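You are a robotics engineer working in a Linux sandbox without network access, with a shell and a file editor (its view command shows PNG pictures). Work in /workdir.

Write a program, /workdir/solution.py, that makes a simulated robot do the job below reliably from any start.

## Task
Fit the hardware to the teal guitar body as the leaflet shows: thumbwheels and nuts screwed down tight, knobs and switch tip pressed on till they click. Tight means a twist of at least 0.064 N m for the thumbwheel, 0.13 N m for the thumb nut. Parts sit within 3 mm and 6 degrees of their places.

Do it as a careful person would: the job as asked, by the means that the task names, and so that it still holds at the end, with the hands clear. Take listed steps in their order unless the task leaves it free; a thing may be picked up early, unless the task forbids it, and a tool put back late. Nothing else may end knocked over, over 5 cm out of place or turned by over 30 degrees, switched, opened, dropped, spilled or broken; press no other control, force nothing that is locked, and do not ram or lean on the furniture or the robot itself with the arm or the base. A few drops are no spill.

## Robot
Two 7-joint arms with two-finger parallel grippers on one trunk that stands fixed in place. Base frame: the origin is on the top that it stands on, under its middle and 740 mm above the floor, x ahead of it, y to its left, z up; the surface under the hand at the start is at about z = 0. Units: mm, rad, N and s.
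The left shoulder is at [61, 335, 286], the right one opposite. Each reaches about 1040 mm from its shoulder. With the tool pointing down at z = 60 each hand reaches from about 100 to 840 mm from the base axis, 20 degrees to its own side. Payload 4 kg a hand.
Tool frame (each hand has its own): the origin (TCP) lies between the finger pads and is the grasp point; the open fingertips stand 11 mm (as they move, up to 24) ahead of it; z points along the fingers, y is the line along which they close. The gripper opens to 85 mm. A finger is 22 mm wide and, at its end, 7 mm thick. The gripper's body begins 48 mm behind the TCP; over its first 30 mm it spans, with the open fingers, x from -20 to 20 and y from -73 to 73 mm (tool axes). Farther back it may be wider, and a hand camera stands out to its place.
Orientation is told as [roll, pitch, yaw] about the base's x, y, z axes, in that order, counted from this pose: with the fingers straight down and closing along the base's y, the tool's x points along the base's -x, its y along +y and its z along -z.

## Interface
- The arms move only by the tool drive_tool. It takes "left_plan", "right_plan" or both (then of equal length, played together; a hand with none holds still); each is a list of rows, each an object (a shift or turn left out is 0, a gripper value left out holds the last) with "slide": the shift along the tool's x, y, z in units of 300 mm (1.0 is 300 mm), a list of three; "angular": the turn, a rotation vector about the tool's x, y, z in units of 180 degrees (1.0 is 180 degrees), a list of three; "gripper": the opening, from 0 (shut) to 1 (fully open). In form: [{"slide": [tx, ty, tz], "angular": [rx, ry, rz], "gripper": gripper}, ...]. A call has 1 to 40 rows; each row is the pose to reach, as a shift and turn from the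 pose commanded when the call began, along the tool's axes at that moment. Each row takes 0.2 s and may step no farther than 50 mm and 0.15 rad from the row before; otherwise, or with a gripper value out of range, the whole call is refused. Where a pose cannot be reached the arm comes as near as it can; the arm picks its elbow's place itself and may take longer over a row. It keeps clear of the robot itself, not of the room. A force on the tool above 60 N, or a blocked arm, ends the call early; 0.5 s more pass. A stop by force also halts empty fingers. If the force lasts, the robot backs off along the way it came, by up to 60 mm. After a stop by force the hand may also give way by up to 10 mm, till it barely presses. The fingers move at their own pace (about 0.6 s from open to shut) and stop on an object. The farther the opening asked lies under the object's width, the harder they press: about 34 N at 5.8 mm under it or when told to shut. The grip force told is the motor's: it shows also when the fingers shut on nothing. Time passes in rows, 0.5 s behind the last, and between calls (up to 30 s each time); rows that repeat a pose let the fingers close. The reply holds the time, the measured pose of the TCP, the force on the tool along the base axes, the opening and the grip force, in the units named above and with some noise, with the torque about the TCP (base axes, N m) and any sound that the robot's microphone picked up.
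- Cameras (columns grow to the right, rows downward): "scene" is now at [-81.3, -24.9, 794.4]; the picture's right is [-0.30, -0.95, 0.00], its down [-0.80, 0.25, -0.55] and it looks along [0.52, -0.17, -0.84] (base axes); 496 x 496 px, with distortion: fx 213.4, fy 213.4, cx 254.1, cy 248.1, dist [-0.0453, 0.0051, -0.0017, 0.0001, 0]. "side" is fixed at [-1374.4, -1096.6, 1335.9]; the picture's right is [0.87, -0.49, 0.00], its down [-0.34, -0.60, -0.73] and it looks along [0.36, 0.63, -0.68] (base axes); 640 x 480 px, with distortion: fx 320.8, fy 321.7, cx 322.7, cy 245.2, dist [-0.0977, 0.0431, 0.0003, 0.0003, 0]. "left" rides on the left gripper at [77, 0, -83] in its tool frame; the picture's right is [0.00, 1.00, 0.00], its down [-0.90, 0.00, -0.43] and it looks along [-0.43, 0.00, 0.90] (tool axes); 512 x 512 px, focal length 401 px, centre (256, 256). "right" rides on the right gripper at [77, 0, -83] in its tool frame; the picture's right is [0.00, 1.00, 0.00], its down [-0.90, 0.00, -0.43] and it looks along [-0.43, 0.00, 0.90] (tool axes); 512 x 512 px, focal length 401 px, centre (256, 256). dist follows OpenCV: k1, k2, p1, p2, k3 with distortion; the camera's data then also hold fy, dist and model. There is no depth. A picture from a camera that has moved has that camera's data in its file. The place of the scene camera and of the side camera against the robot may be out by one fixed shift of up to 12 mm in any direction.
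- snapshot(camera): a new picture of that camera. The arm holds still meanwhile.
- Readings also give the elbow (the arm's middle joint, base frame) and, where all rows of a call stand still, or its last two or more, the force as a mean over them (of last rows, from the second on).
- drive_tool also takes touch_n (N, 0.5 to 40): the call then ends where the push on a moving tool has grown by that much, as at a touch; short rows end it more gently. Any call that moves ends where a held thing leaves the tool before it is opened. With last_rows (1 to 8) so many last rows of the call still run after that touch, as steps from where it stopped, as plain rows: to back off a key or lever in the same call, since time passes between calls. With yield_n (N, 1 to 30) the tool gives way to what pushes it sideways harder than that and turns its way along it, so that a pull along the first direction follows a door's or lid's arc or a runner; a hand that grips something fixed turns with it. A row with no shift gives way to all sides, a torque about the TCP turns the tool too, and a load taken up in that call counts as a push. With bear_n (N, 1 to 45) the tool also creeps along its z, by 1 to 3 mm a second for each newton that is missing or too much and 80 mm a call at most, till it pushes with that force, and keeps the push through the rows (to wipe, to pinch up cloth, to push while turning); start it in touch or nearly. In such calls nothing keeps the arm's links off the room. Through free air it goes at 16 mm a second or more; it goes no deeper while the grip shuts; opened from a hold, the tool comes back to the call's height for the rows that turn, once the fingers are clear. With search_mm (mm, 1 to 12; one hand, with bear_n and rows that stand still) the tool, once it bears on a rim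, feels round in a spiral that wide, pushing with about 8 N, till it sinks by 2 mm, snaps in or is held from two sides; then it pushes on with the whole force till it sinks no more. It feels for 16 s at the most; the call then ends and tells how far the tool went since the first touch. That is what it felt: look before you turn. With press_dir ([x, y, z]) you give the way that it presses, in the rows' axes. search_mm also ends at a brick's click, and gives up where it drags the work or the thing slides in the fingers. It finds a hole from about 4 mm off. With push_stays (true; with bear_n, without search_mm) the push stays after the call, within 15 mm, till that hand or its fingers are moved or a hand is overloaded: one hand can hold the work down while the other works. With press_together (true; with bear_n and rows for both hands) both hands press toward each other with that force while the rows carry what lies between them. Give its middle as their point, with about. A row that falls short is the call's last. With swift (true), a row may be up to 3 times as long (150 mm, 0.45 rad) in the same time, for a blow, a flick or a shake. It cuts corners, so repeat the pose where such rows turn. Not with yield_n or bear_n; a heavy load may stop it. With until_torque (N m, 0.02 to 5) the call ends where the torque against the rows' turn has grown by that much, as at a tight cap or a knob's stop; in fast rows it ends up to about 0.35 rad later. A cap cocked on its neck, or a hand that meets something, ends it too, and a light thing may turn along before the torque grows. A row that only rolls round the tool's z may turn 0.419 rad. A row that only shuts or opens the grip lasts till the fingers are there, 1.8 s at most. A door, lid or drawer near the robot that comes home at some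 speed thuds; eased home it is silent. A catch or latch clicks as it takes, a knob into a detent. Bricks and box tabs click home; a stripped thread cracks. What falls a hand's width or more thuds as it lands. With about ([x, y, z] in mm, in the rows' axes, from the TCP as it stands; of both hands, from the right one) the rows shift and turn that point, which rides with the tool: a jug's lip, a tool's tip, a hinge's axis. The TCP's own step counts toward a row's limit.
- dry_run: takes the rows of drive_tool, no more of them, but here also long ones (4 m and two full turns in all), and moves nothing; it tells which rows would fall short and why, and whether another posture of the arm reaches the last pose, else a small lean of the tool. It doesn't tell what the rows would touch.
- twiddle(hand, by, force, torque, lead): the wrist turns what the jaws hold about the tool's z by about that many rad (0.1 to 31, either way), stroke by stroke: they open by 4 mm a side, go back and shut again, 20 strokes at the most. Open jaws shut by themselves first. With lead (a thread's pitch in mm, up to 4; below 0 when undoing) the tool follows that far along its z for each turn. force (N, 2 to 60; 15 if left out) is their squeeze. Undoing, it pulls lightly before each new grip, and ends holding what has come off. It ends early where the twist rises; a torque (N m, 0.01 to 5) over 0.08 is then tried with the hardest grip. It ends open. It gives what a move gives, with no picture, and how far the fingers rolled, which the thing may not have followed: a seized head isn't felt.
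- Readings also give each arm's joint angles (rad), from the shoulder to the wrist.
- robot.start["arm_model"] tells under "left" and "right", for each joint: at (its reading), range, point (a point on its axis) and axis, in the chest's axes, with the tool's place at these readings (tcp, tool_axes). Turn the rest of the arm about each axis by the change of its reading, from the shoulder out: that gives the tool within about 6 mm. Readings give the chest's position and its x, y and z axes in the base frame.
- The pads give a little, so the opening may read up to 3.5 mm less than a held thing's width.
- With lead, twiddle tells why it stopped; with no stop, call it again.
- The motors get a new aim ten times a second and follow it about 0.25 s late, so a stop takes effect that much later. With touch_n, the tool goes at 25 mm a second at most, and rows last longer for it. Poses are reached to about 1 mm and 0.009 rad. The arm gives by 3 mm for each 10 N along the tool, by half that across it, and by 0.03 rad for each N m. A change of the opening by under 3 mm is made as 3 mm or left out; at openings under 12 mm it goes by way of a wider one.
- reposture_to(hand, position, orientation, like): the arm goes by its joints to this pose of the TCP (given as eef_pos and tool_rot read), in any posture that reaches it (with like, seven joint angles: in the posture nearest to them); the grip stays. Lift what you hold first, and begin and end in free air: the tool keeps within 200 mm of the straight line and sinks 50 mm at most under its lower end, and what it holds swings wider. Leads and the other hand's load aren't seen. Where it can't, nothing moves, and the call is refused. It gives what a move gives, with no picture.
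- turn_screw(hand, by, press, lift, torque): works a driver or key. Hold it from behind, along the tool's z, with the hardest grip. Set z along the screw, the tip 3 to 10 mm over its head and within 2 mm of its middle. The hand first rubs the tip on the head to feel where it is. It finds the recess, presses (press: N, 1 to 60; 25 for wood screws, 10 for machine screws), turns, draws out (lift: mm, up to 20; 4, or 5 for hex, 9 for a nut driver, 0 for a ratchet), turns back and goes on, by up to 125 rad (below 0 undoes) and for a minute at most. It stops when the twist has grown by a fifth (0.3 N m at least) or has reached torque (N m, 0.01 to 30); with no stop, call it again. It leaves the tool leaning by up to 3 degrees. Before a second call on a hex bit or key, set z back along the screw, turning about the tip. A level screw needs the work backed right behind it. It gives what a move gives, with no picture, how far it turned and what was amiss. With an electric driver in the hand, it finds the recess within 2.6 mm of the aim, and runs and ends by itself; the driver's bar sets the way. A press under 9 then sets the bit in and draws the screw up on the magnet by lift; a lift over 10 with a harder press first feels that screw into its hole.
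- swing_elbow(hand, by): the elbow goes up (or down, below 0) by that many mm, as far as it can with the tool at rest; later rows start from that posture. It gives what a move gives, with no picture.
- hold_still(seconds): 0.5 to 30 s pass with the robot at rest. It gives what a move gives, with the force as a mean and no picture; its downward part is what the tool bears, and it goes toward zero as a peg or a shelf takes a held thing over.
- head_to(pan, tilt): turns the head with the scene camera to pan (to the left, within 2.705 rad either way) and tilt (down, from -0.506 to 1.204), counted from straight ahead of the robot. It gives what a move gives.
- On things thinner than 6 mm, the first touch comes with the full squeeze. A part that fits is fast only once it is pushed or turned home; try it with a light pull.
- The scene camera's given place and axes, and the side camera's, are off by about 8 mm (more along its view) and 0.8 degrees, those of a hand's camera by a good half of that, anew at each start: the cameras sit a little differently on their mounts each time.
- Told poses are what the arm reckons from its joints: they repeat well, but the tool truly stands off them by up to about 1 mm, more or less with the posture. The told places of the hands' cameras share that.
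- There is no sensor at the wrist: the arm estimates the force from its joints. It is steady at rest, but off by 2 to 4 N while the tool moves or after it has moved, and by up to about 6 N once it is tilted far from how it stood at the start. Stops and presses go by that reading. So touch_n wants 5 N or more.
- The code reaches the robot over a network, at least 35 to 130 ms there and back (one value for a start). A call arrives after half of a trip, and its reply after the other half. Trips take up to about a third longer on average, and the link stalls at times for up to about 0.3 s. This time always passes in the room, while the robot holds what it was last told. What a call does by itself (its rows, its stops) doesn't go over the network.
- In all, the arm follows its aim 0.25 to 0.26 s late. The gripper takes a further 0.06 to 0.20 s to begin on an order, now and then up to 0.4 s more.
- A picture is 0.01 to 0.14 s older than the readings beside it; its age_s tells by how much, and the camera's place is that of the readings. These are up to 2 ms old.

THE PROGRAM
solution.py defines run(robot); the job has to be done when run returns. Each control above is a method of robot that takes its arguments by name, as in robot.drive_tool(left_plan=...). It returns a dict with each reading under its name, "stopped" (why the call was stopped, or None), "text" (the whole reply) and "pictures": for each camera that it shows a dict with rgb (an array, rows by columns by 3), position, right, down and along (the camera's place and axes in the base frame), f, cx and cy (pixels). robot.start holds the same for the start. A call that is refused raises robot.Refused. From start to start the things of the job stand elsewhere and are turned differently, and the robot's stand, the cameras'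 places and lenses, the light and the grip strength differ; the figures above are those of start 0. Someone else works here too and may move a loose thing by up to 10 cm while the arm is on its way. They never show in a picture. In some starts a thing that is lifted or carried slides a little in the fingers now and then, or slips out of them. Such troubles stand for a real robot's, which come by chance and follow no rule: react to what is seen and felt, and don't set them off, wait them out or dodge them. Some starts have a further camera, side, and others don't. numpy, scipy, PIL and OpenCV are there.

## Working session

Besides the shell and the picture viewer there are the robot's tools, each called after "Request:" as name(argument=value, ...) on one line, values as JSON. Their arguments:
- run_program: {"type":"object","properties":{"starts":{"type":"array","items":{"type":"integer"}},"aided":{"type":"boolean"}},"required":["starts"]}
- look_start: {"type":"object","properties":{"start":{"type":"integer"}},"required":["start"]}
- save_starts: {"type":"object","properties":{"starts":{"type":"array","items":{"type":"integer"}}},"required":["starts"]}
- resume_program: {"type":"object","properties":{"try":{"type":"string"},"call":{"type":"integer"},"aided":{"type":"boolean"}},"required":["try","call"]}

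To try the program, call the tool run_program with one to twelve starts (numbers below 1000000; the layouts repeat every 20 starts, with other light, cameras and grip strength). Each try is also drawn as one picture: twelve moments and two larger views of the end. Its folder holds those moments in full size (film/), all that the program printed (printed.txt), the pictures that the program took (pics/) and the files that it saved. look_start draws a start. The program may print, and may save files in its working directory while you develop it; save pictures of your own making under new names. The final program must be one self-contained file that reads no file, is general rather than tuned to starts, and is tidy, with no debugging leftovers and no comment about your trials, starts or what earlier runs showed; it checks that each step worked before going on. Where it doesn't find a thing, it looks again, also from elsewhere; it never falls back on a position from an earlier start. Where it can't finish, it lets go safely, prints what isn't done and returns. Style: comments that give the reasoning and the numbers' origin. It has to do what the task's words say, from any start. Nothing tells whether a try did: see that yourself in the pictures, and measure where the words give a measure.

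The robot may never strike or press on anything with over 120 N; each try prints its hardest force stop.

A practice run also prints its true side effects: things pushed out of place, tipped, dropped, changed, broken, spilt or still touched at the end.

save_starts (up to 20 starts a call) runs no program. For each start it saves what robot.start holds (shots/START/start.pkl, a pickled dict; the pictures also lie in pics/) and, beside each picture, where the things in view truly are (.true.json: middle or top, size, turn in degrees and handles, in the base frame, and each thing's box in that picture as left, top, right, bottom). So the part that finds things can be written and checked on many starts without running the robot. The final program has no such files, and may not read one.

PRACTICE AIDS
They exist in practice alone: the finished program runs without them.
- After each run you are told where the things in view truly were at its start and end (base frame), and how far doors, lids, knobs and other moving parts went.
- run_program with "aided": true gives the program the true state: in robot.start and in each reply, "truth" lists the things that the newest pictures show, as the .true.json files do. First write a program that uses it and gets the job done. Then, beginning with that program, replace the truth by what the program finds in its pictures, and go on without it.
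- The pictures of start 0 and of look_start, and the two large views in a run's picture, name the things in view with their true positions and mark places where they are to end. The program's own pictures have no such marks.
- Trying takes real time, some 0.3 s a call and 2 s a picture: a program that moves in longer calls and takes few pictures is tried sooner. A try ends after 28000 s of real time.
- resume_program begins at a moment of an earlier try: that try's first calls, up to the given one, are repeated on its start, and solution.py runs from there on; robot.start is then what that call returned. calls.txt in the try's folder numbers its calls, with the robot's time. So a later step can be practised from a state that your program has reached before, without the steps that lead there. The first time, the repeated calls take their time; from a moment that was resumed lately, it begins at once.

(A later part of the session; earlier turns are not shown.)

```bash
cd /workdir; cat src/d_room.py src/e_edges.py
```

```text
# ---------------------------------------------------------------- obstacles

AMPLE = 12.0    # a gap beyond which more room is no gain


class Rod:
    def __init__(self, start, end, radius):
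        self.start, self.span, self.radius = np.array(start, float), np.subtract(end, start), radius

    def gaps(self, centres, radii):
        offset = centres - self.start
        share = np.clip(offset @ self.span / (self.span @ self.span), 0, 1)
        return np.linalg.norm(offset - share[..., None] * self.span, axis=-1) - self.radius - radii


class Prism:
    """A polygon, widened by a margin, that stands on the table and reaches up to top."""

    def __init__(self, polygon, top, margin=0.0):
        self.polygon, self.top, self.margin = np.asarray(polygon, float)[:, :2], top, margin
        self.middle = self.polygon.mean(0)
        self.radius = np.linalg.norm(self.polygon - self.middle, axis=1).max()

    def gaps(self, centres, radii):
        above = np.maximum(centres[..., 2] - self.top, 0)
        level = np.maximum(np.linalg.norm(centres[..., :2] - self.middle, axis=-1) - self.radius, 0)
        # Only near balls are worth the exact distance.
        near = np.hypot(level, above) < radii + 30
        offset = centres[near][:, None, :2] - self.polygon
        edges = np.roll(self.polygon, -1, 0) - self.polygon
        share = np.clip((offset * edges).sum(-1) / (edges * edges).sum(-1), 0, 1)
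        crossed = (offset[..., 1] < 0) != (offset[..., 1] < edges[:, 1])
        crossed &= (offset[..., 0] * edges[:, 1] < offset[..., 1] * edges[:, 0]) == (edges[:, 1] > 0)
        level[near] = np.linalg.norm(offset - share[..., None] * edges, axis=-1).min(1) * (crossed.sum(1) % 2 == 0)
        gaps = np.hypot(np.maximum(level - self.margin, 0), above) - radii
        # Heights are known well, so whatever passes over the top is as good as clear.
        return np.where(above > radii, np.maximum(gaps, AMPLE), gaps)


def hull(points):
    return cv2.convexHull(np.asarray(points, np.float32)[:, :2].copy())[:, 0].astype(float)


def circle(diameter, x=0.0, y=0.0, corners=24):
    """The polygon whose sides touch the circle."""
    angles, radius = np.arange(corners) * 2 * math.pi / corners, diameter / 2 / math.cos(math.pi / corners)
    return np.stack([x + radius * np.cos(angles), y + radius * np.sin(angles)], 1)


def box(length, width, x=0.0, y=0.0):
    return np.array([(-1, -1), (1, -1), (1, 1), (-1, 1)]) * [length / 2, width / 2] + [x, y]


# The robot's fixed parts, measured in its own pictures: the mast's foot, bracket, pole and head,
# and each arm's column with the socket box behind it.
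ROBOT_FEET = [Prism(circle(104), 50), Prism(box(150, 66, -18), 118)]
ROBOT_FEET += [Prism(polygon, top) for x, y, _ in SHOULDERS.values()
               for polygon, top in ((circle(96, x, y), 335), (box(50, 70, x - 40, y), 130))]
MAST = [Rod((0, 0, 100), (-170, 0, 700), 25), Rod((-170, 0, 700), (-90, 0, 800), 80)]


# ---------------------------------------------------------------- fitting shapes to edges

class Edges:
    """Points on a thing's edges, each with the edge's direction and the normals of its two faces.

    A smooth edge, as between the facets of a cylinder, shows only where it is the silhouette."""

    def __init__(self, points, tangents, faces, smooth):
        self.points, self.tangents, self.faces, self.smooth = points, tangents, faces, smooth

    def __add__(self, other):
        return Edges(*map(np.concatenate, zip(vars(self).values(), vars(other).values())))

    def __getitem__(self, chosen):
        return Edges(*(values[chosen] for values in vars(self).values()))

    def moved(self, pose):
        return Edges(pose.apply(self.points), self.tangents @ pose.R.T, self.faces @ pose.R.T, self.smooth)

    def seen_from(self, eye):
        facing = (unit(eye - self.points)[:, None] * self.faces).sum(-1)
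        return np.where(self.smooth, facing.prod(1) < 0, facing.max(1) > 0.2)


def join(edges):
    return functools.reduce(Edges.__add__, edges)


def edge(start, end, faces, smooth=False):
    count = math.ceil(np.linalg.norm(end - start) / 3)
    points = start + np.outer((np.arange(count) + 0.5) / count, end - start)
    return Edges(points, np.tile(unit(end - start), (count, 1)), np.tile(faces, (count, 1, 1)), np.full(count, smooth))


def lifted(polygon, z):
    return np.column_stack([polygon, np.full(len(polygon), float(z))])


def rim(polygon, z, face=UP, walled=False):
    """The edge round a counter-clockwise polygon on a level face; walled if the face ends there."""
    corners = lifted(polygon, z)
    return join(edge(a, b, [face, np.cross(unit(b - a), UP) if walled else face])
                for a, b in zip(corners, np.roll(corners, -1, 0)))


def solid(polygon, low, high, rounding=0.0):
    """The edges of an upright prism. A rounded top edge shows halfway round its bend, 0.3 radii in and down."""
    corners = lifted(polygon, low)
    walls = np.cross(unit(np.roll(corners, -1, 0) - corners), UP)
    uprights = [edge(corner, corner + (high - low - rounding) * UP, faces, len(polygon) > 8)
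                for corner, faces in zip(corners, zip(walls, np.roll(walls, 1, 0)))]
    top = polygon * (1 - 0.6 * rounding / np.ptp(polygon, axis=0))
    return join([rim(top, high - 0.3 * rounding, UP, True), rim(polygon, low, -UP, True), *uprights])


def contrast(steps):
    return np.linalg.norm(steps, axis=-1)


def trace(view, edges, reach, strength=contrast):
    """Look across each edge, up to reach pixels, for the strongest step in colour.

    Returns which points are in view, the pixels found, the direction searched and the strengths."""
    pixels = view.project(edges.points)
    along = unit(view.project(edges.points + 0.1 * edges.tangents) - pixels)
    across = along[:, ::-1] * [-1, 1]
    shown = view.shows(pixels) & edges.seen_from(view.camera.p)
    pixels, along, across = pixels[shown], along[shown], across[shown]
    offsets = np.arange(-reach - 1, reach + 1.1, 0.25)
    lines = pixels[:, None] + offsets[:, None] * across[:, None]
    profile = sum(view.colours(lines + k * along[:, None]) for k in (-1, 0, 1)) / 3
    steps, offsets = strength(profile[:, 8:] - profile[:, :-8]), offsets[4:-4]
    # Of two edges the nearer is preferred, and a slope at the window's end is no edge.
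    peaks = (steps[:, 1:-1] >= steps[:, :-2]) & (steps[:, 1:-1] > steps[:, 2:])
    merit = peaks * steps[:, 1:-1] / (1 + 2 * (offsets[1:-1] / reach) ** 2)
    row, k = np.arange(len(steps)), merit.argmax(1) + 1
    before, best, after = steps[row, k - 1], steps[row, k], steps[row, k + 1]
    fine = np.clip(0.125 * (before - after) / np.minimum(before - 2 * best + after, -1e-6), -0.2, 0.2)
    return shown, pixels + (offsets[k] + fine)[:, None] * across, across, np.maximum(best, 0) * peaks.any(1)


def fit_edges(scene, spread, reaches, strength=contrast):
    """Find the values x for which scene(x), a list of (view, edges), lies on the pictures' edges.

    spread is how far each value may be expected from 0. Returns x and, for each view, the number
    of points in view and how many of them lie on an edge."""
    spread = np.maximum(spread, 1e-6)
    x = np.zeros(len(spread))
    for reach in reaches:
        traced = [trace(view, edges, reach, strength) for view, edges in scene(x)]

        def misses(values):
            return np.concatenate([((view.project(edges.points[shown]) - pixels) * across).sum(1)
                                   for (view, edges), (shown, pixels, across, _) in zip(scene(values), traced)])

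        miss = misses(x)
        slopes = np.stack([misses(x + step) - miss for step in np.diag(spread) * 1e-3], 1) * 1e3
        clear = clearness(np.concatenate([t[3] for t in traced]))
        # Cauchy weights; the fit is linear enough to keep one set of slopes while they settle.
        step = np.zeros(len(x))
        for scale in (reach, reach / 2, reach / 4, reach / 4, reach / 4):
            weights = clear / (scale ** 2 + (miss + slopes @ step) ** 2)
            step = -np.linalg.solve(slopes.T * weights @ slopes + np.eye(len(x)), slopes.T * weights @ miss + x / spread)
        x = x + step * spread
    on_edge = clear * np.exp(-(miss + slopes @ step) ** 2 / 2)
    counts = [len(t[3]) for t in traced]
    return x, np.array(counts), np.array([part.sum() for part in np.split(on_edge, np.cumsum(counts)[:-1])])


def clearness(strength):
    """0 to 1. The pictures' grain makes steps of up to about 8 of 255 levels."""
    return strength ** 4 / (strength ** 4 + 12.0 ** 4)


def nudged(pose, x, axes=np.eye(3)):
    """The pose shifted by x[:3] and turned about its origin by x[3:6], both along these axes."""
    return Pose(pose.p + axes @ x[:3], turn(axes @ x[3:6]) @ pose.R)


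def agreement(view, edges, shifts, most=1000):
    """For each shift, the sum of how well the picture's edges run along these; each counts up to 1."""
    edges = edges[edges.seen_from(view.camera.p)]
    every = 1 + len(edges.points) // most
    points, tangents = edges.points[::every], edges.tangents[::every]
    if not len(points):
        return np.zeros(len(shifts))
    dx, dy = unit(view.project(points + 0.1 * tangents) - view.project(points)).T
    pixels = view.project(points + shifts[:, None])
    alike = (sample(view.directions, pixels) * np.stack([dx * dx - dy * dy, 2 * dx * dy], -1)).sum(-1)
    return every * (alike * view.shows(pixels)).sum(-1)


def locate(views, edges, pose, spread, axes=np.eye(3), x=(0,), y=(0,), z=(0,), roll=(0,), pitch=(0,), yaw=(0,)):
    """Fit a rigid shape to the pictures, starting from the best of all these nudges to its pose.

    Returns the pose and, for each view, a match from 0 to 1: the share of the edges that lie where
    the pose puts them and run its way. What is out of view counts against it beyond half of the shape."""
    shifts, turns = np.array(list(itertools.product(x, y, z)), float), list(itertools.product(roll, pitch, yaw))
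    start = pose
    if len(shifts) * len(turns) > 1:
        turned = [edges.moved(nudged(pose, np.r_[0.0, 0, 0, angles], axes)) for angles in turns]
        scores = np.array([sum(agreement(view, shape, shifts @ axes.T, 150) for view in views) for shape in turned])
        i, j = np.unravel_index(scores.argmax(), scores.shape)
        start = nudged(pose, np.r_[shifts[j], turns[i]], axes)

    def scene(values):
        moved = edges.moved(nudged(start, values, axes))
        return [(view, moved) for view in views]

    values, shown, found = fit_edges(scene, spread, (4, 3, 2, 2))
    along, facing = np.array([(max(0, agreement(view, shape, np.zeros((1, 3)))[0]), shape.seen_from(view.camera.p).sum())
                              for view, shape in scene(values)]).T
    return nudged(start, values, axes), np.sqrt(found * along) / np.maximum(shown, facing / 2 + 1)


def span(reach, step=1.0):
    """Even steps through 0 that reach about so far to each side."""
    count = round(reach / step)
    return np.arange(-count, count + 1) * step
```

```bash
cd /workdir; cat src/f_body.py src/g_parts.py
```

```text
# ---------------------------------------------------------------- the guitar body

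# The body's frame: the origin is the middle of the bridge pickup's cavity on the top face, x points
# to the neck. All sizes were measured in the hand cameras' pictures.
MAT_TOP, BODY_TOP = 2.0, 46.0
OUTLINE = np.array([
    (-187, 0), (-182, 55), (-165, 98), (-135, 132), (-100, 148), (-70, 151), (-35, 141), (5, 119), (35, 107),
    (65, 105), (110, 114), (160, 125), (190, 117), (212, 88), (205, 70), (188, 50), (190, 27), (190, -30),
    (160, -35), (146, -50), (155, -68), (178, -82), (182, -98), (165, -112), (120, -112), (65, -105),
    (30, -111), (-10, -132), (-45, -148), (-80, -152), (-120, -141), (-160, -106), (-181, -58)], float)
CAVITIES = [box(39.3, 71.2), box(39.3, 71.2, 97)]
NECK_POCKET = box(50, 53.7, 153.1)
POCKET_EDGES = rim(NECK_POCKET, 0)[rim(NECK_POCKET, 0).points[:, 0] < 175]     # it is open towards the neck
RECESS_EDGES = rim(CAVITIES[0], 0) + rim(CAVITIES[1], 0) + POCKET_EDGES
POSTS, STUDS = [(-41, -37), (-41, 37)], [(-91, -41), (-91, 41)]
POTS = [(-13, -98), (-63, -116), (-113, -106), (-148, -68)]
PINS, SWITCH = [(52, -72), (112, -75)], (152, 84)
# What stands on the body, as (polygon, foot, top). Shafts show 0.5 mm thinner than they are.
FITTINGS = [(circle(diameter, *at, corners=16), low, high) for places, diameter, low, high in (
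    (POSTS, 12, 0, 2), (POSTS, 4.5, 2, 19.5), (STUDS, 5.5, 0, 30), (POTS, 5.3, 2, 13.5),
    (PINS, 12, 0, 6), (PINS, 3.5, 6, 13.5), ([SWITCH], 11, 0, 6), ([SWITCH], 3, 6, 20)) for at in places]
FITTINGS += [(circle(11, corners=6)[::-1, ::-1] + at, 0, 2) for at in POTS]
LANDMARKS = join([RECESS_EDGES, *(solid(*fitting) for fitting in FITTINGS)])


def wood_to_teal(steps):
    return steps @ [-1.0, 1.0, 1.0]


def spot_body(view, grid, yaws):
    """Match the outline to the picture's teal. Returns the score (about 1 for the body) and the pose."""
    pixels = view.project(grid.at(BODY_TOP))
    red, green, blue = np.moveaxis(view.colours(pixels), -1, 0)
    teal = (green > 1.15 * red + 3) & (blue > 1.03 * red)
    # The varnish mirrors the lamps, so white counts neither for nor against.
    glare = np.minimum(red, blue) > (np.median(green[teal]) if teal.any() else 255)
    evidence = (np.where(teal, 1.0, np.where(glare, 0.0, -1.0)) * view.shows(pixels)).astype(np.float32)
    patch = Grid((-260, -260), (260 + grid.cell / 2,) * 2, grid.cell)
    border = np.ones((int(40 / grid.cell) | 1,) * 2)
    matches = []
    for yaw in yaws:
        outline, *recesses = [polygon @ turn_z(yaw)[:2, :2].T for polygon in [OUTLINE, NECK_POCKET] + CAVITIES]
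        inside = patch.fill(outline)
        template = (1.5 * inside - 0.5 * cv2.dilate(inside, border) - 4.0 * patch.fill(*recesses)) / inside.sum()
        scores = cv2.filter2D(evidence, -1, template.astype(np.float32), borderType=cv2.BORDER_CONSTANT)
        matches.append((scores.max(), upright([*grid.xy.reshape(-1, 2)[scores.argmax()], BODY_TOP], yaw)))
    return max(matches, key=lambda match: match[0])


def respot_body(view, body, reach):
    grid = Grid(body.p[:2] - 260 - reach, body.p[:2] + 260 + reach, 3)
    return spot_body(view, grid, body.yaw + np.radians(np.arange(-30, 31, 2)))


def calibrate(views, body):
    """Fit the camera's mount and the body's pose to the recesses' edges, seen from all round.

    Returns both, and the share of the edges that were found where the fit puts them."""
    def scene(x):
        edges = RECESS_EDGES.moved(nudged(body, x[6:]))
        return [(view.remount(x[:6]), edges) for view in views]

    spread = [6, 6, 8, 0.012, 0.012, 0.012, 10, 10, 3, 0, 0, 0.05]
    x, shown, found = fit_edges(scene, spread, (25, 25, 20, 16, 12, 8, 6, 4, 3, 2), wood_to_teal)
    scene(x)
    return x[:6], nudged(body, x[6:]), found.sum() / max(shown.sum(), 1)


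def mat_colour(views, body):
    """The mat is the dull, dark ground round the body."""
    around = body.apply(lifted(np.vstack([OUTLINE * 1.12, OUTLINE * 1.2]), MAT_TOP - BODY_TOP))
    colours = np.vstack([view.colours(view.project(around))[view.shows(view.project(around))] for view in views])
    dull = (colours.max(1) < 1.35 * colours.min(1)) & (colours[:, 1] < 140)
    if dull.sum() < 8:
        raise Trouble('the mat round the body is not in view')
    return np.median(colours[dull], 0)


# ---------------------------------------------------------------- the parts

# Bounds on View.tones (light, warm, lime). Steel mirrors the room, so its light varies most.
STEEL = (0.1, -0.15, -0.06), (1.6, 0.25, 0.06)
GOLD = (0.0, 0.7, 0.2), (1.6, 2.2, 0.7)
BLACK = (-1.3, -0.1, -0.05), (0.6, 0.28, 0.06)
MIXED = (-0.2, -0.15, -0.06), (1.6, 0.9, 0.25)      # steel with gold on it
WHITE = (0.7, -0.05, -0.04), (1.5, 0.2, 0.05)
CREAM = (0.6, 0.22, 0.04), (1.4, 0.55, 0.16)
ORANGE = (-0.4, 0.85, -0.15), (1.0, 2.4, 0.45)
MAT = (-0.9, -0.12, -0.04), (0.7, 0.11, 0.04)
WOOD = (-0.4, 0.4, 0.02), (1.0, 0.72, 0.12)


def within(tones, bounds):
    """1 inside the bounds, falling to 0 outside."""
    beyond = np.maximum(0, np.maximum(bounds[0] - tones, tones - bounds[1]))
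    return np.exp(-((beyond / [0.15, 0.08, 0.04]) ** 2).sum(-1))


class Posture:
    """One way for a part to lie: what shows from above, in a level frame under its middle."""

    def __init__(self, kind, polygons, height, period, offset=Pose()):
        self.kind, self.height, self.period = kind, height, period
        self.offset = offset        # the part's own frame
        self.edges = join(rim(polygon, height) for polygon in polygons)
        grid = Grid((-65, -65), (65, 65), 0.5)
        inside = grid.fill(polygons[0])
        self.face = grid.at(height)[cv2.erode(inside - grid.fill(*polygons[1:]), np.ones((5, 5))) > 0][::7]
        self.around = grid.at(0)[cv2.dilate(inside, np.ones((33, 33))) > cv2.dilate(inside, np.ones((29, 29)))][::23]


class Kind:
    """A sort of part. Its frame has the origin under its middle and, once fitted, the body's axes."""

    def __init__(self, name, paint, outline, height, period, seats, entry, low, holes=(), marks=(),
                 rest=0.0, rounding=0.0):
        self.name, self.paint, self.outline, self.height = name, paint, outline, height
        self.period = period        # the turn after which it looks the same; 0 for a round one
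        self.turns = np.array([turn_z(yaw) for yaw in np.arange(0, 6.28, period or math.pi / 12)])
        self.alike = [Pose(R=axes) for axes in self.turns]
        self.seats = [Pose(seat) for seat in seats]     # where it belongs, in the body's frame
        self.entry = entry          # how high over the body it first meets what it slides over or into
        self.low = low              # how far above its underside the fingertips end
        self.rest = rest            # how high above the table it is kept
        self.marks = np.array([mark.mean(0) for mark in marks])     # spots of another colour on its top
        self.radius = np.linalg.norm(outline, axis=1).max()
        self.half = half_x, half_y = np.ptp(outline, axis=0) / 2
        self.corners = np.vstack([lifted(outline, 0), lifted(outline, height)])
        self.blocks = [self.corners]    # its convex pieces
        self.edges = join([solid(outline, 0, height, rounding), *(rim(hole, 0, -UP) for hole in holes),
                           *(rim(polygon, height) for polygon in [*holes, *marks])])
        self.proud = self.edges[self.edges.points[:, 2] + seats[0][2] > -0.1]     # what shows once it is fitted
        self.standing = Posture(self, [outline, *holes, *marks], height, period)
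        self.lying = Posture(self, [box(height, 2 * half_y)], half_x * (2 if period else 1), math.pi,
                             Pose((-height / 2, 0, half_x), turn_y(math.pi / 2)))
        self.inverted = Posture(self, [polygon[::-1] * [1, -1] for polygon in [outline, *holes]], height, period,
                                Pose(UP * height, np.diag([1.0, -1.0, -1.0])))
        # How it may come to rest after a fall, as far as that looks different from afar.
        self.postures = ([self.standing] + [self.lying] * bool(height > 0.8 * half_x)
                         + [self.inverted] * bool(marks or period > math.pi))


def bores(diameter, *places):
    return [circle(diameter, *at, corners=12) for at in places or [(0, 0)]]


POLES = [circle(5, x, y, 8) for x in (-9, 9) for y in range(-25, 26, 10)]
SADDLES = [box(5.4, 8.6, 0, 10.4 * (k - 2.5)) for k in range(6)]
GUARD_OUTLINE = np.array([(-56, 2), (-40, -19), (30, -25), (54, -20), (43, 22), (-54, 22)], float)

WHEEL = Kind('thumbwheel', STEEL, circle(19), 8, 0, [(*at, 2) for at in POSTS], 20, 1.3, bores(5.2))
BRIDGE = Kind('bridge', MIXED, box(14, 88), 9, math.pi, [(-41, 0, 10)], 20, 1.5,
              bores(5.8, (0, -37), (0, 37)), SADDLES)
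SPACER = Kind('spacer', BLACK, circle(16), 8, 0, [(*at, 0) for at in STUDS], 30, 1.6, bores(6.6))
TAILPIECE = Kind('tailpiece', STEEL, box(18, 102), 12, math.pi, [(-91, 0, 8)], 30, 2, bores(6.8, (0, -41), (0, 41)))
NUT = Kind('thumb nut', GOLD, circle(19), 12, 0, [(*at, 20) for at in STUDS], 30, 3, bores(6.2))
BLACK_PICKUP = Kind('bridge pickup', BLACK, box(38, 70), 22, math.pi, [(0, 0, -12)], 0, 13.5, marks=POLES, rounding=3)
SILVER_PICKUP = Kind('neck pickup', STEEL, box(38, 70), 22, math.pi, [(97, 0, -12)], 0, 13.5, marks=POLES, rounding=3)
RING = Kind('pickup ring', CREAM, box(48, 92), 8, math.pi, [(0, 0, 0), (97, 0, 0)], 10, 1.6, [box(39.5, 71.7)])
RING.blocks = [np.vstack([lifted(wall, 0), lifted(wall, 8)]) for side in (-1, 1)
               for wall in (box(4.3, 92, 21.9 * side), box(48, 10.2, 0, 40.9 * side))]
GUARD = Kind('pickguard', WHITE, GUARD_OUTLINE, 3, 2 * math.pi, [(82, -72, 6)], 13.5, -1,
             bores(5.3, (-30, 0), (30, -3)), rest=12)
SWITCH_RING = Kind('switch ring', BLACK, circle(33), 3, 0, [(*SWITCH, 0)], 6, -0.7, [circle(13)], rest=12)
TIP = Kind('switch tip', ORANGE, circle(12), 16, 0, [(*SWITCH, 10)], 20, 4, rounding=1)
TONE_KNOB = Kind('tone knob', BLACK, circle(25), 16, 0, [(*at, 2) for at in POTS[2:]], 13.5, 3, rounding=1)
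VOLUME_KNOB = Kind('volume knob', CREAM, circle(25), 16, 0, [(*at, 2) for at in POTS[:2]], 13.5, 3, rounding=1)
TONE_KNOB.edges = TONE_KNOB.proud = TONE_KNOB.edges + rim(circle(22), 16)   # on black, its top's flat shows best
LEAFLET_ORDER = [WHEEL, BRIDGE, SPACER, TAILPIECE, NUT, BLACK_PICKUP, SILVER_PICKUP, RING, GUARD, SWITCH_RING,
                 TIP, TONE_KNOB, VOLUME_KNOB]


# The task asks for 0.064 and 0.13 N m; half as much again covers the noise of the wrist's reading.
TORQUES = {WHEEL: 0.1, NUT: 0.2}
THREADS = {WHEEL: 5.0, NUT: 6.0}    # how far above its seat a part meets its thread
PITCH = 1.0
PRESSED_ON = (TIP, TONE_KNOB, VOLUME_KNOB)
PICKUPS = (BLACK_PICKUP, SILVER_PICKUP)


class Part:
    def __init__(self, kind, pose):
        self.kind, self.pose = kind, pose
        self.ends_known = False     # of a lying part: whether it has been seen which end has the hole,
        self.ends_tried = False     # and whether that has been tried where it is now
        self.fast = False           # whether it has been screwed tight or has clicked
        self.home = None            # once it is fitted: which of its kind's seats it has taken,
        self.seat = None            # and its measured pose in the body's frame

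    @property
    def middle(self):
        return self.pose.apply(UP * self.kind.height / 2)

    @property
    def lies(self):
        return abs(self.pose.R[2, 2]) < 0.5

    @property
    def inverted(self):
        return self.pose.R[2, 2] <= -0.5

    @property
    def posture(self):
        return self.kind.lying if self.lies else self.kind.inverted if self.inverted else self.kind.standing

    @property
    def stands(self):
        return self.posture is self.kind.standing

    @property
    def needs_both_hands(self):
        """A long part is turned over by passing it from hand to hand, a round one by leaning the hand."""
        return bool(self.kind.period) and not self.stands

    @property
    def frame(self):
        """The level frame on the ground under it. If it lies, x points from its underside to its top."""
        if self.lies:
            return upright(self.middle - UP * self.kind.half[0], math.atan2(self.pose.R[1, 2], self.pose.R[0, 2]))
        return upright(self.middle - UP * self.kind.height / 2, self.pose.yaw)

    def swap_ends(self):
        self.pose = self.pose @ self.kind.inverted.offset

    def prism(self):
        corners = self.pose.apply(self.kind.corners)
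        if self.seat is not None:
            return Prism(hull(corners), corners[:, 2].max(), 0.7)
        return Prism(hull(corners), corners[:, 2].max() + 2, 2)

    def measure(self, views, edges, reach, rises):
        """Fit its edges to the pictures, up to reach to the side and by these rises from its pose.

        Returns the match. If that is poor the part may lie on something or lean, and that is tried too."""
        frame, radius = self.frame, self.kind.radius
        own, turns = frame.inverse() @ self.pose, bool(self.kind.period or self.lies)
        edges, yaws = edges.moved(own), span(2 * turns) * 1.2 / radius
        level, leaning = [1, 1, 1, 0, 0, 0.05 * turns], [1, 1, 1, 0.04, 0.04, 0.05 * turns]
        pose, match = locate(views, edges, frame, level, frame.R, span(reach), span(reach), rises, yaw=yaws)
        # A step of tilt moves the rim by 1.6 mm; a part caught on one edge leans by up to 0.4 rad.
        half_x, half_y = self.kind.half
        wider = [(level, dict(x=span(9, 1.5), y=span(9, 1.5), z=np.arange(-12, 28, 1.5), yaw=2 * yaws)),
                 (leaning, dict(x=span(3, 1.5), y=span(3, 1.5), z=span(7.5, 1.5),
                                roll=span(min(8 / half_y, 0.4), 1.6 / half_y), pitch=span(min(8 / half_x, 0.4), 1.6 / half_x)))]
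        for spread, ranges in wider:
            if match.mean() < 0.72:
                other, other_match = locate(views, edges, pose, spread, frame.R, **ranges)
                if other_match.mean() > match.mean() + 0.07:
                    log('      wider', pose.local(other.p), Rotation.from_matrix(other.R @ pose.R.T).as_rotvec(degrees=True), match, other_match)  # DEV
                    pose, match = other, other_match
        self.pose = pose @ own
        return match

    def shows_hole(self, view, z):
        """Whether its end at height z is darker in the middle. Light falls off towards the table, so the
        middle is compared with its two level sides."""
        across = unit(np.cross(self.pose.R[:, 2], UP)) if self.lies else self.pose.R[:, 0]
        along = np.cross(self.pose.R[:, 2], across)
        points = self.pose.apply(UP * z) + span(4, 0.5)[:, None, None] * across + span(1)[:, None] * along
        light = view.colours(view.project(points)).mean((1, 2))
        log('      hole', z, light.round())  # DEV
        return light[4:-4].min() < 0.8 * (light[:2].mean() + light[-2:].mean()) / 2
```

```bash
cd /workdir; cat src/h_find.py src/i_grips.py
```

```text
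# ---------------------------------------------------------------- the table and what stands on it

def ground_kinds(view, points):
    """For each point, whether the picture shows mat, wood or the teal body there."""
    pixels = view.project(points)
    tones = view.tones(sample(cv2.blur(view.rgb, (3, 3)), pixels))
    return np.array([within(tones, MAT) > 0.6, within(tones, WOOD) > 0.6, tones[..., 1] < -0.15]) & view.shows(pixels)


def shaped(mask, operation, size):
    """A morphological operation with a disc that is size cells wide."""
    disc = cv2.getStructuringElement(cv2.MORPH_ELLIPSE, (size, size))
    return cv2.morphologyEx(mask.astype(np.uint8), operation, disc) > 0


class Room:
    """The room above the table. Whatever a camera has looked through onto bare ground is free;
    the rest is taken as filled, up to a little over the leaflet's 265 mm."""
    CELL, LEVELS = 6, 47

    def __init__(self, views, body, prisms, earlier=None):
        self.grid = grid = earlier.grid if earlier else Grid((-120, body.p[1] - 800), (900, body.p[1] + 800), self.CELL)
        ground = grid.at(MAT_TOP / 2)
        mat, wood, _ = np.sum([ground_kinds(view, ground) for view in views], 0)
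        shown = np.sum([view.shows(view.project(ground)) for view in views], 0)
        outline = body.apply(lifted(OUTLINE, 0))
        guitar = shaped(grid.fill(outline), cv2.MORPH_DILATE, 7)
        # Dark grey is mat only if it joins the ground round the body: shade looks just the same.
        pieces, _ = ndimage.label(shaped((2 * mat > shown) | guitar, cv2.MORPH_OPEN, 7))
        on_mat = (pieces == grid.lookup(pieces.astype(np.float32), body.p[None])[0]) & (2 * mat > shown)
        self.mat = cv2.boxPoints(cv2.minAreaRect(grid.xy[on_mat].astype(np.float32)))
        self.on_mat = grid.fill(self.mat)
        table = hull(np.vstack([grid.xy[shaped(wood > 0, cv2.MORPH_OPEN, 5)], self.mat]))
        self.wall = table[:, 0].max()
        clear, blocked = np.sum([self.carve(view, outline, prisms) for view in views], 0, np.uint8)
        levels = np.arange(self.LEVELS)[:, None, None] * self.CELL
        heights = np.where(clear > 0, levels, self.LEVELS * self.CELL).min(0)
        # Other kits stand beyond the mat's ends. Their glass valves let the ground show, but not their caps.
        along, ends = body.local(ground)[..., 0], body.local(lifted(self.mat, 0))[:, 0]
        beyond = (along < ends.min()) | (along > ends.max())
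        caps = (clear == 0) & (blocked > 1) & (np.roll(clear, -2, 0) > 0) & (levels < 120) & beyond
        # More pictures let more rays through the glass, so caps that have once been seen are kept.
        self.caps = np.maximum((caps * (levels + self.CELL)).max(0), earlier.caps if earlier else 0)
        heights = np.maximum(heights, self.caps)
        # The body, the parts and the robot's own feet, which stand before x = 130, have exact shapes instead.
        tall = (heights > 30) & (grid.fill(table) > 0) & (ground[..., 0] > 130) & (grid.fill(outline) == 0)
        tall = shaped(tall, cv2.MORPH_OPEN, 3)
        # Their wooden holder passes for table too, so they get a low, wide foot.
        foot = tall | shaped(tall, cv2.MORPH_DILATE, 5) & beyond
        self.heights = np.where(tall, heights, 30 * foot)
        free = self.heights[..., None] <= np.arange(self.LEVELS + 30) * self.CELL
        self.space = ndimage.distance_transform_edt(free) * self.CELL
        level = (self.on_mat == 1) & (mat > 0), (self.on_mat == 0) & (wood > 0) & (ground[..., 0] > 130)
        self.flat = sum(ndimage.distance_transform_edt(ndimage.binary_fill_holes(area) & ~foot & (self.on_mat == 1 - k))
                        for k, area in enumerate(level)) * self.CELL

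    def bare(self, view, grid):
        mat, wood, _ = ground_kinds(view, grid.at(MAT_TOP / 2))
        return wood | mat & (grid.fill(self.mat) > 0)

    def carve(self, view, outline, prisms):
        """For each level and cell, whether this camera looks past it at the ground, and whether at something else."""
        grid, eye = self.grid, view.camera.p
        fine = Grid(grid.low, grid.xy[-1, -1], 3)

        def cast(xy, z):
            return eye[:2] + (xy[..., :2] - eye[:2]) * eye[2] / max(eye[2] - z, 1)

        parts = fine.fill(*(hull(np.vstack([prism.polygon, cast(prism.polygon, prism.top)])) for prism in prisms))
        guitar = shaped(fine.fill(outline, cast(outline, BODY_TOP)), cv2.MORPH_DILATE, 5)
        shown = view.shows(view.project(fine.at(0)))
        strange = shown & ~(self.bare(view, fine) | guitar & ground_kinds(view, fine.at(0))[2])
        # Glass and print have gaps that pass for ground: specks go, then gaps are closed and a margin is added.
        strange = shaped(strange & ~shaped(parts, cv2.MORPH_DILATE, 5), cv2.MORPH_OPEN, 3)
        strange = shaped(shaped(strange, cv2.MORPH_CLOSE, 13), cv2.MORPH_DILATE, 3)
        verdict = (shaped(shown, cv2.MORPH_ERODE, 5) * (1 + strange)).astype(np.uint8)
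        verdicts = np.array([sample(verdict, fine.pixels(cast(grid.xy, z)), cv2.INTER_NEAREST, cv2.BORDER_CONSTANT)
                             * (z < eye[2] - 40) for z in range(0, self.LEVELS * self.CELL, self.CELL)])
        return verdicts == 1, verdicts == 2

    def floor(self, point):
        return MAT_TOP * float(self.grid.lookup(self.on_mat, np.array([point]))[0])

    def gaps(self, centres, radii):
        cells = (centres - [*self.grid.low, 0]) / self.CELL
        space = ndimage.map_coordinates(self.space, np.moveaxis(cells, -1, 0), order=1, mode='nearest')
        return np.minimum(space - self.CELL / 2, self.wall - centres[..., 0]) - radii


# ---------------------------------------------------------------- finding parts

def propose(field, grid, posture):
    """Where the edges in a field of directions run like the posture's, as (score, place, yaw)."""
    shrink = 2 if posture.kind.radius > 20 else 1
    field = cv2.resize(field, None, fx=1 / shrink, fy=1 / shrink, interpolation=cv2.INTER_AREA)
    (rows, columns, _), half = field.shape, math.ceil(60 / shrink)
    # The field's rows run along x, so an edge at the angle a to x has the doubled angle pi - 2a there.
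    agreement = [np.pad(cv2.transform(field, 100 * np.array([[-math.cos(a), math.sin(a)]])).astype(np.int16), half)
                 for a in np.arange(16) * math.pi / 8]
    yaws = np.arange(0, posture.period or 0.01, math.pi / (20 * shrink))
    sums = np.zeros((len(yaws), rows, columns), np.int16)
    for total, yaw in zip(sums, yaws):
        edges = posture.edges.moved(upright((0, 0, 0), yaw))
        bins = np.round(np.arctan2(edges.tangents[:, 1], edges.tangents[:, 0]) * 16 / math.pi).astype(int) % 16
        for direction, (i, j) in zip(bins, np.round(edges.points[:, :2] / shrink).astype(int) + half):
            total += agreement[direction][i:i + rows, j:j + columns]
    best = sums.max(0) / (100 * len(posture.edges.points))
    peaks = np.argwhere((best >= cv2.dilate(best, np.ones((9, 9)))) & (best > (0.3 if posture.period else 0.45)))
    return [(best[i, j], grid.low + shrink * np.array([i, j]) + (shrink - 1) / 2, yaws[sums[:, i, j].argmax()])
            for i, j in peaks]


def shows_marks(view, kind, frame):
    """Whether the face that is up has the kind's poles or saddles: steel on the black pickup, else gold."""
    marks, face = (view.tones(np.median(view.colours(view.project(frame.apply(points))), 0))
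                   for points in (lifted(kind.marks, kind.height), kind.standing.face))
    lighter, warmer, _ = marks - face
    return lighter > 0.15 if kind is BLACK_PICKUP else warmer > 0.2


def paint_fits(view, posture, frame):
    """0 to 1: whether the picture has the part's colours there."""
    kind = posture.kind
    colours = view.colours(view.project(frame.apply(posture.face)))
    tones = view.tones(np.median(colours, 0))
    fit = within(tones, (BLACK[0], STEEL[1]) if kind in PICKUPS else kind.paint)
    # Under a lamp's glare gold turns as white as steel; such a picture tells little.
    if np.median(colours[:, 1]) > 235 and kind.paint in (STEEL, GOLD):
        fit = max(fit, 0.8)
    if kind is TIP:
        # Orange is far redder than gold; their tones differ little where there is hardly any blue.
        fit *= tones[1] / 2 - tones[2] > 0.38
    if kind in PICKUPS and posture is kind.standing:
        # Black shines like steel, so the poles tell the two apart.
        fit *= shows_marks(view, BLACK_PICKUP, frame) == (kind is BLACK_PICKUP)
    if len(kind.marks) and posture is kind.inverted:
        fit *= not shows_marks(view, kind, frame)
    return float(fit)


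def sightings(view, postures, room, anywhere):
    """What may be parts in these postures, each given with its floor's height, as (score, posture, frame)."""
    grid, fields = view.footprint(), {}
    grounds = room.bare(view, grid).astype(np.uint8), ground_kinds(view, grid.at(BODY_TOP))[2].astype(np.uint8)
    for posture, foot in postures:
        bare = grounds[int(foot > BODY_TOP / 2)]
        z = 4 * round((foot + posture.height) / 4)
        if z not in fields:
            pixels = view.project(grid.at(z))
            # Wood grain stays under 2.5 levels a mm.
            fields[z] = directions(view.colours(pixels), 0.8, 2.5) * view.shows(pixels)[..., None]
        for _, place, yaw in sorted(propose(fields[z], grid, posture), key=lambda p: -p[0])[:25]:
            frame = upright([*place, foot], yaw)
            # Parts lie on bare ground, unlike their pictures on the leaflet and the knobs of other things.
            free = min(1.0, max(grid.lookup(bare, frame.apply(posture.around)).mean() / 0.5, 0.8 * anywhere))
            if free * paint_fits(view, posture, frame) > 0.4:
                frame, match = locate([view], posture.kind.edges.moved(posture.offset), frame,
                                      [1, 1, 0, 0, 0, 0.05 * bool(posture.period)])
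                yield match[0] * free * paint_fits(view, posture, frame), posture, frame


def search(views, postures, room, anywhere):
    """Join the sightings of several pictures to parts, as (score, part), the best first."""
    groups = []
    for number, view in enumerate(views):
        for score, posture, frame in sorted(sightings(view, postures, room, anywhere), key=lambda s: -s[0]):
            group = next((g for g in groups if g[0] is posture and np.linalg.norm(g[1].p - frame.p) < 8), None)
            if group is None:
                groups.append([posture, frame, {number: score}])
            else:
                if score > max(group[2].values()):
                    group[1] = frame
                group[2].setdefault(number, score)
    found = []
    for posture, frame, scores in groups:
        # A part may be hidden in the other pictures, but a second sighting makes it surer.
        first, second = sorted([*scores.values(), 0], reverse=True)[:2]
        found.append((0.75 * first + 0.25 * max(second, first / 2), Part(posture.kind, frame @ posture.offset)))
    return sorted(found, key=lambda item: -item[0])


# ---------------------------------------------------------------- grips

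SPARE = 10.0    # how much wider than a part the fingers open for it
QUARTER = math.pi / 2

# Where the fingers may close on a part, in its frame: the camera's heading, the width between the pads,
# the place between them, and how far above its underside the fingertips end. The cost ranks the choices.
Hold = collections.namedtuple('Hold', 'cost heading width x y low')
Grip = collections.namedtuple('Grip', 'cost width tool')


def holds(kind):
    if kind in (BRIDGE, TAILPIECE):
        return [Hold(abs(y) / 25, QUARTER, 2 * kind.half[0], 0, y, kind.low) for y in (0, -18, 18)]
    if kind in PICKUPS:
        return [Hold(0, QUARTER, 38, 0, 0, kind.low), Hold(0.2, 0, 70, 0, 0, kind.low)]
    if kind is RING:
        # Beside the bridge there is no room for a finger, so a ring may also go by its 10 mm end wall,
        # with the inner finger above the pickup.
        return ([Hold(abs(y) / 25, QUARTER, 48, 0, y, kind.low) for y in (0, -20, 20)]
                + [Hold(0.6, 0, 10.2, 0, y, 4.5) for y in (-40.9, 40.9)])
    if kind is GUARD:
        # One pad lies flat on its straight edge, 22 mm from its origin.
        return [Hold(abs(x) / 25, heading, width, x, 22 - width / 2, kind.low)
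                for heading in (0, math.pi) for x, width in ((0, 45.4), (-25, 43.2), (25, 47))]
    # Next to a wall a round part is taken nearer to the pads' edge.
    return [Hold(abs(x) / 2, 0, 2 * kind.outline[0, 0], x, 0, kind.low) for x in (0, -5, 5)]


def end_holds(part):
    """Holds near one end of a long part, which leave the other end to the other hand."""
    kind = part.kind
    if kind is GUARD:
        return [hold._replace(y=-hold.y if part.inverted else hold.y) for hold in holds(kind) if hold.x]
    return [Hold(0, heading, kind.height if part.lies else 2 * kind.half[0], 0, y, min(kind.low, 4))
            for heading in (-QUARTER, QUARTER) for y in (-23, 23)]


def lying_holds(kind):
    """Holds across and along a round part that lies on its side."""
    return [Hold(0, k * QUARTER, width, 0, 0, max(1.3, kind.radius - 8))
            for k, width in enumerate([2 * kind.outline[0, 0], kind.height] * 2)]


def tool_for(hold, lean, corner):
    """The tool's pose with the pads' lowest corner at the hold's height, this far along the heading."""
    axes = tool_axes(hold.heading, lean)
    lowest = turn_z(hold.heading)[:, 0] * corner + [hold.x, hold.y, hold.low]
    return Pose(lowest - axes @ [-math.copysign(PAD_HALF, lean), 0, tip_reach(hold.width)], axes)


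def gripped(tool, part):
    """The part's pose in the tool's frame once the pads have set it square between them."""
    held = tool.inverse() @ part.pose
    closing = held.R[1]
    square = unit(closing * ([0, 0, 1] if abs(closing[2]) > 0.7 else [1, 1, 0]))
    middle = Pose(UP * part.kind.height / 2)
    return held @ middle @ Pose(R=turn(np.cross(square, closing))) @ middle.inverse()


def grips(part, by_an_end=False):
    """The ways to grip a part, in its level frame, the best first."""
    kind, found = part.kind, []
    # The fingertips reach 3 mm down a flat-sided part, or half way; at a lying round one 2 mm past its axis.
    highest = middle_highest = max(part.posture.height - 3, part.posture.height / 2)
    rolls = part.lies and not kind.period
    if rolls:
        highest, middle_highest = kind.radius - 2, kind.radius - 0.4
    choices = lying_holds(kind) if rolls else end_holds(part) if by_an_end else holds(kind)
    # Raised by 2.2 mm the fingertips clear the mat's edge beside a part on the bare table.
    for hold, rise in itertools.product(choices, (0, 2.2, 4)):
        hold = hold._replace(cost=hold.cost + rise / 4, low=hold.low + rise)
        if hold.low > highest:
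            continue
        for lean in (0, 0.15, -0.15, 0.3, -0.3, 0.45, -0.45, 0.6):
            # A leaning pad reaches deepest at its corner, so the corner is brought to 6 mm from the middle.
            corner = -math.copysign(6 if lean else PAD_HALF, lean)
            if hold.low + 6 * math.tan(abs(lean)) <= middle_highest:
                found.append(Grip(hold.cost + 0.3 * bool(lean) + 2.5 * abs(lean), hold.width, tool_for(hold, lean, corner)))
        if rolls and hold.heading == math.pi:
            # Taken at 62 degrees towards its hole, it stands on the hole when the hand leans 28 degrees
            # the other way. The pads cover 6.5 mm of its length and stay clear of the table both times.
            for lean in (1.08, 0.96, 0.84):
                corner = 6.5 - kind.height / 2 - (kind.radius - hold.low) / math.tan(lean)
                found.append(Grip(hold.cost + 0.5 + 3 * (1.08 - lean), hold.width, tool_for(hold, lean, corner)))
    return sorted(found, key=lambda grip: grip.cost)
```

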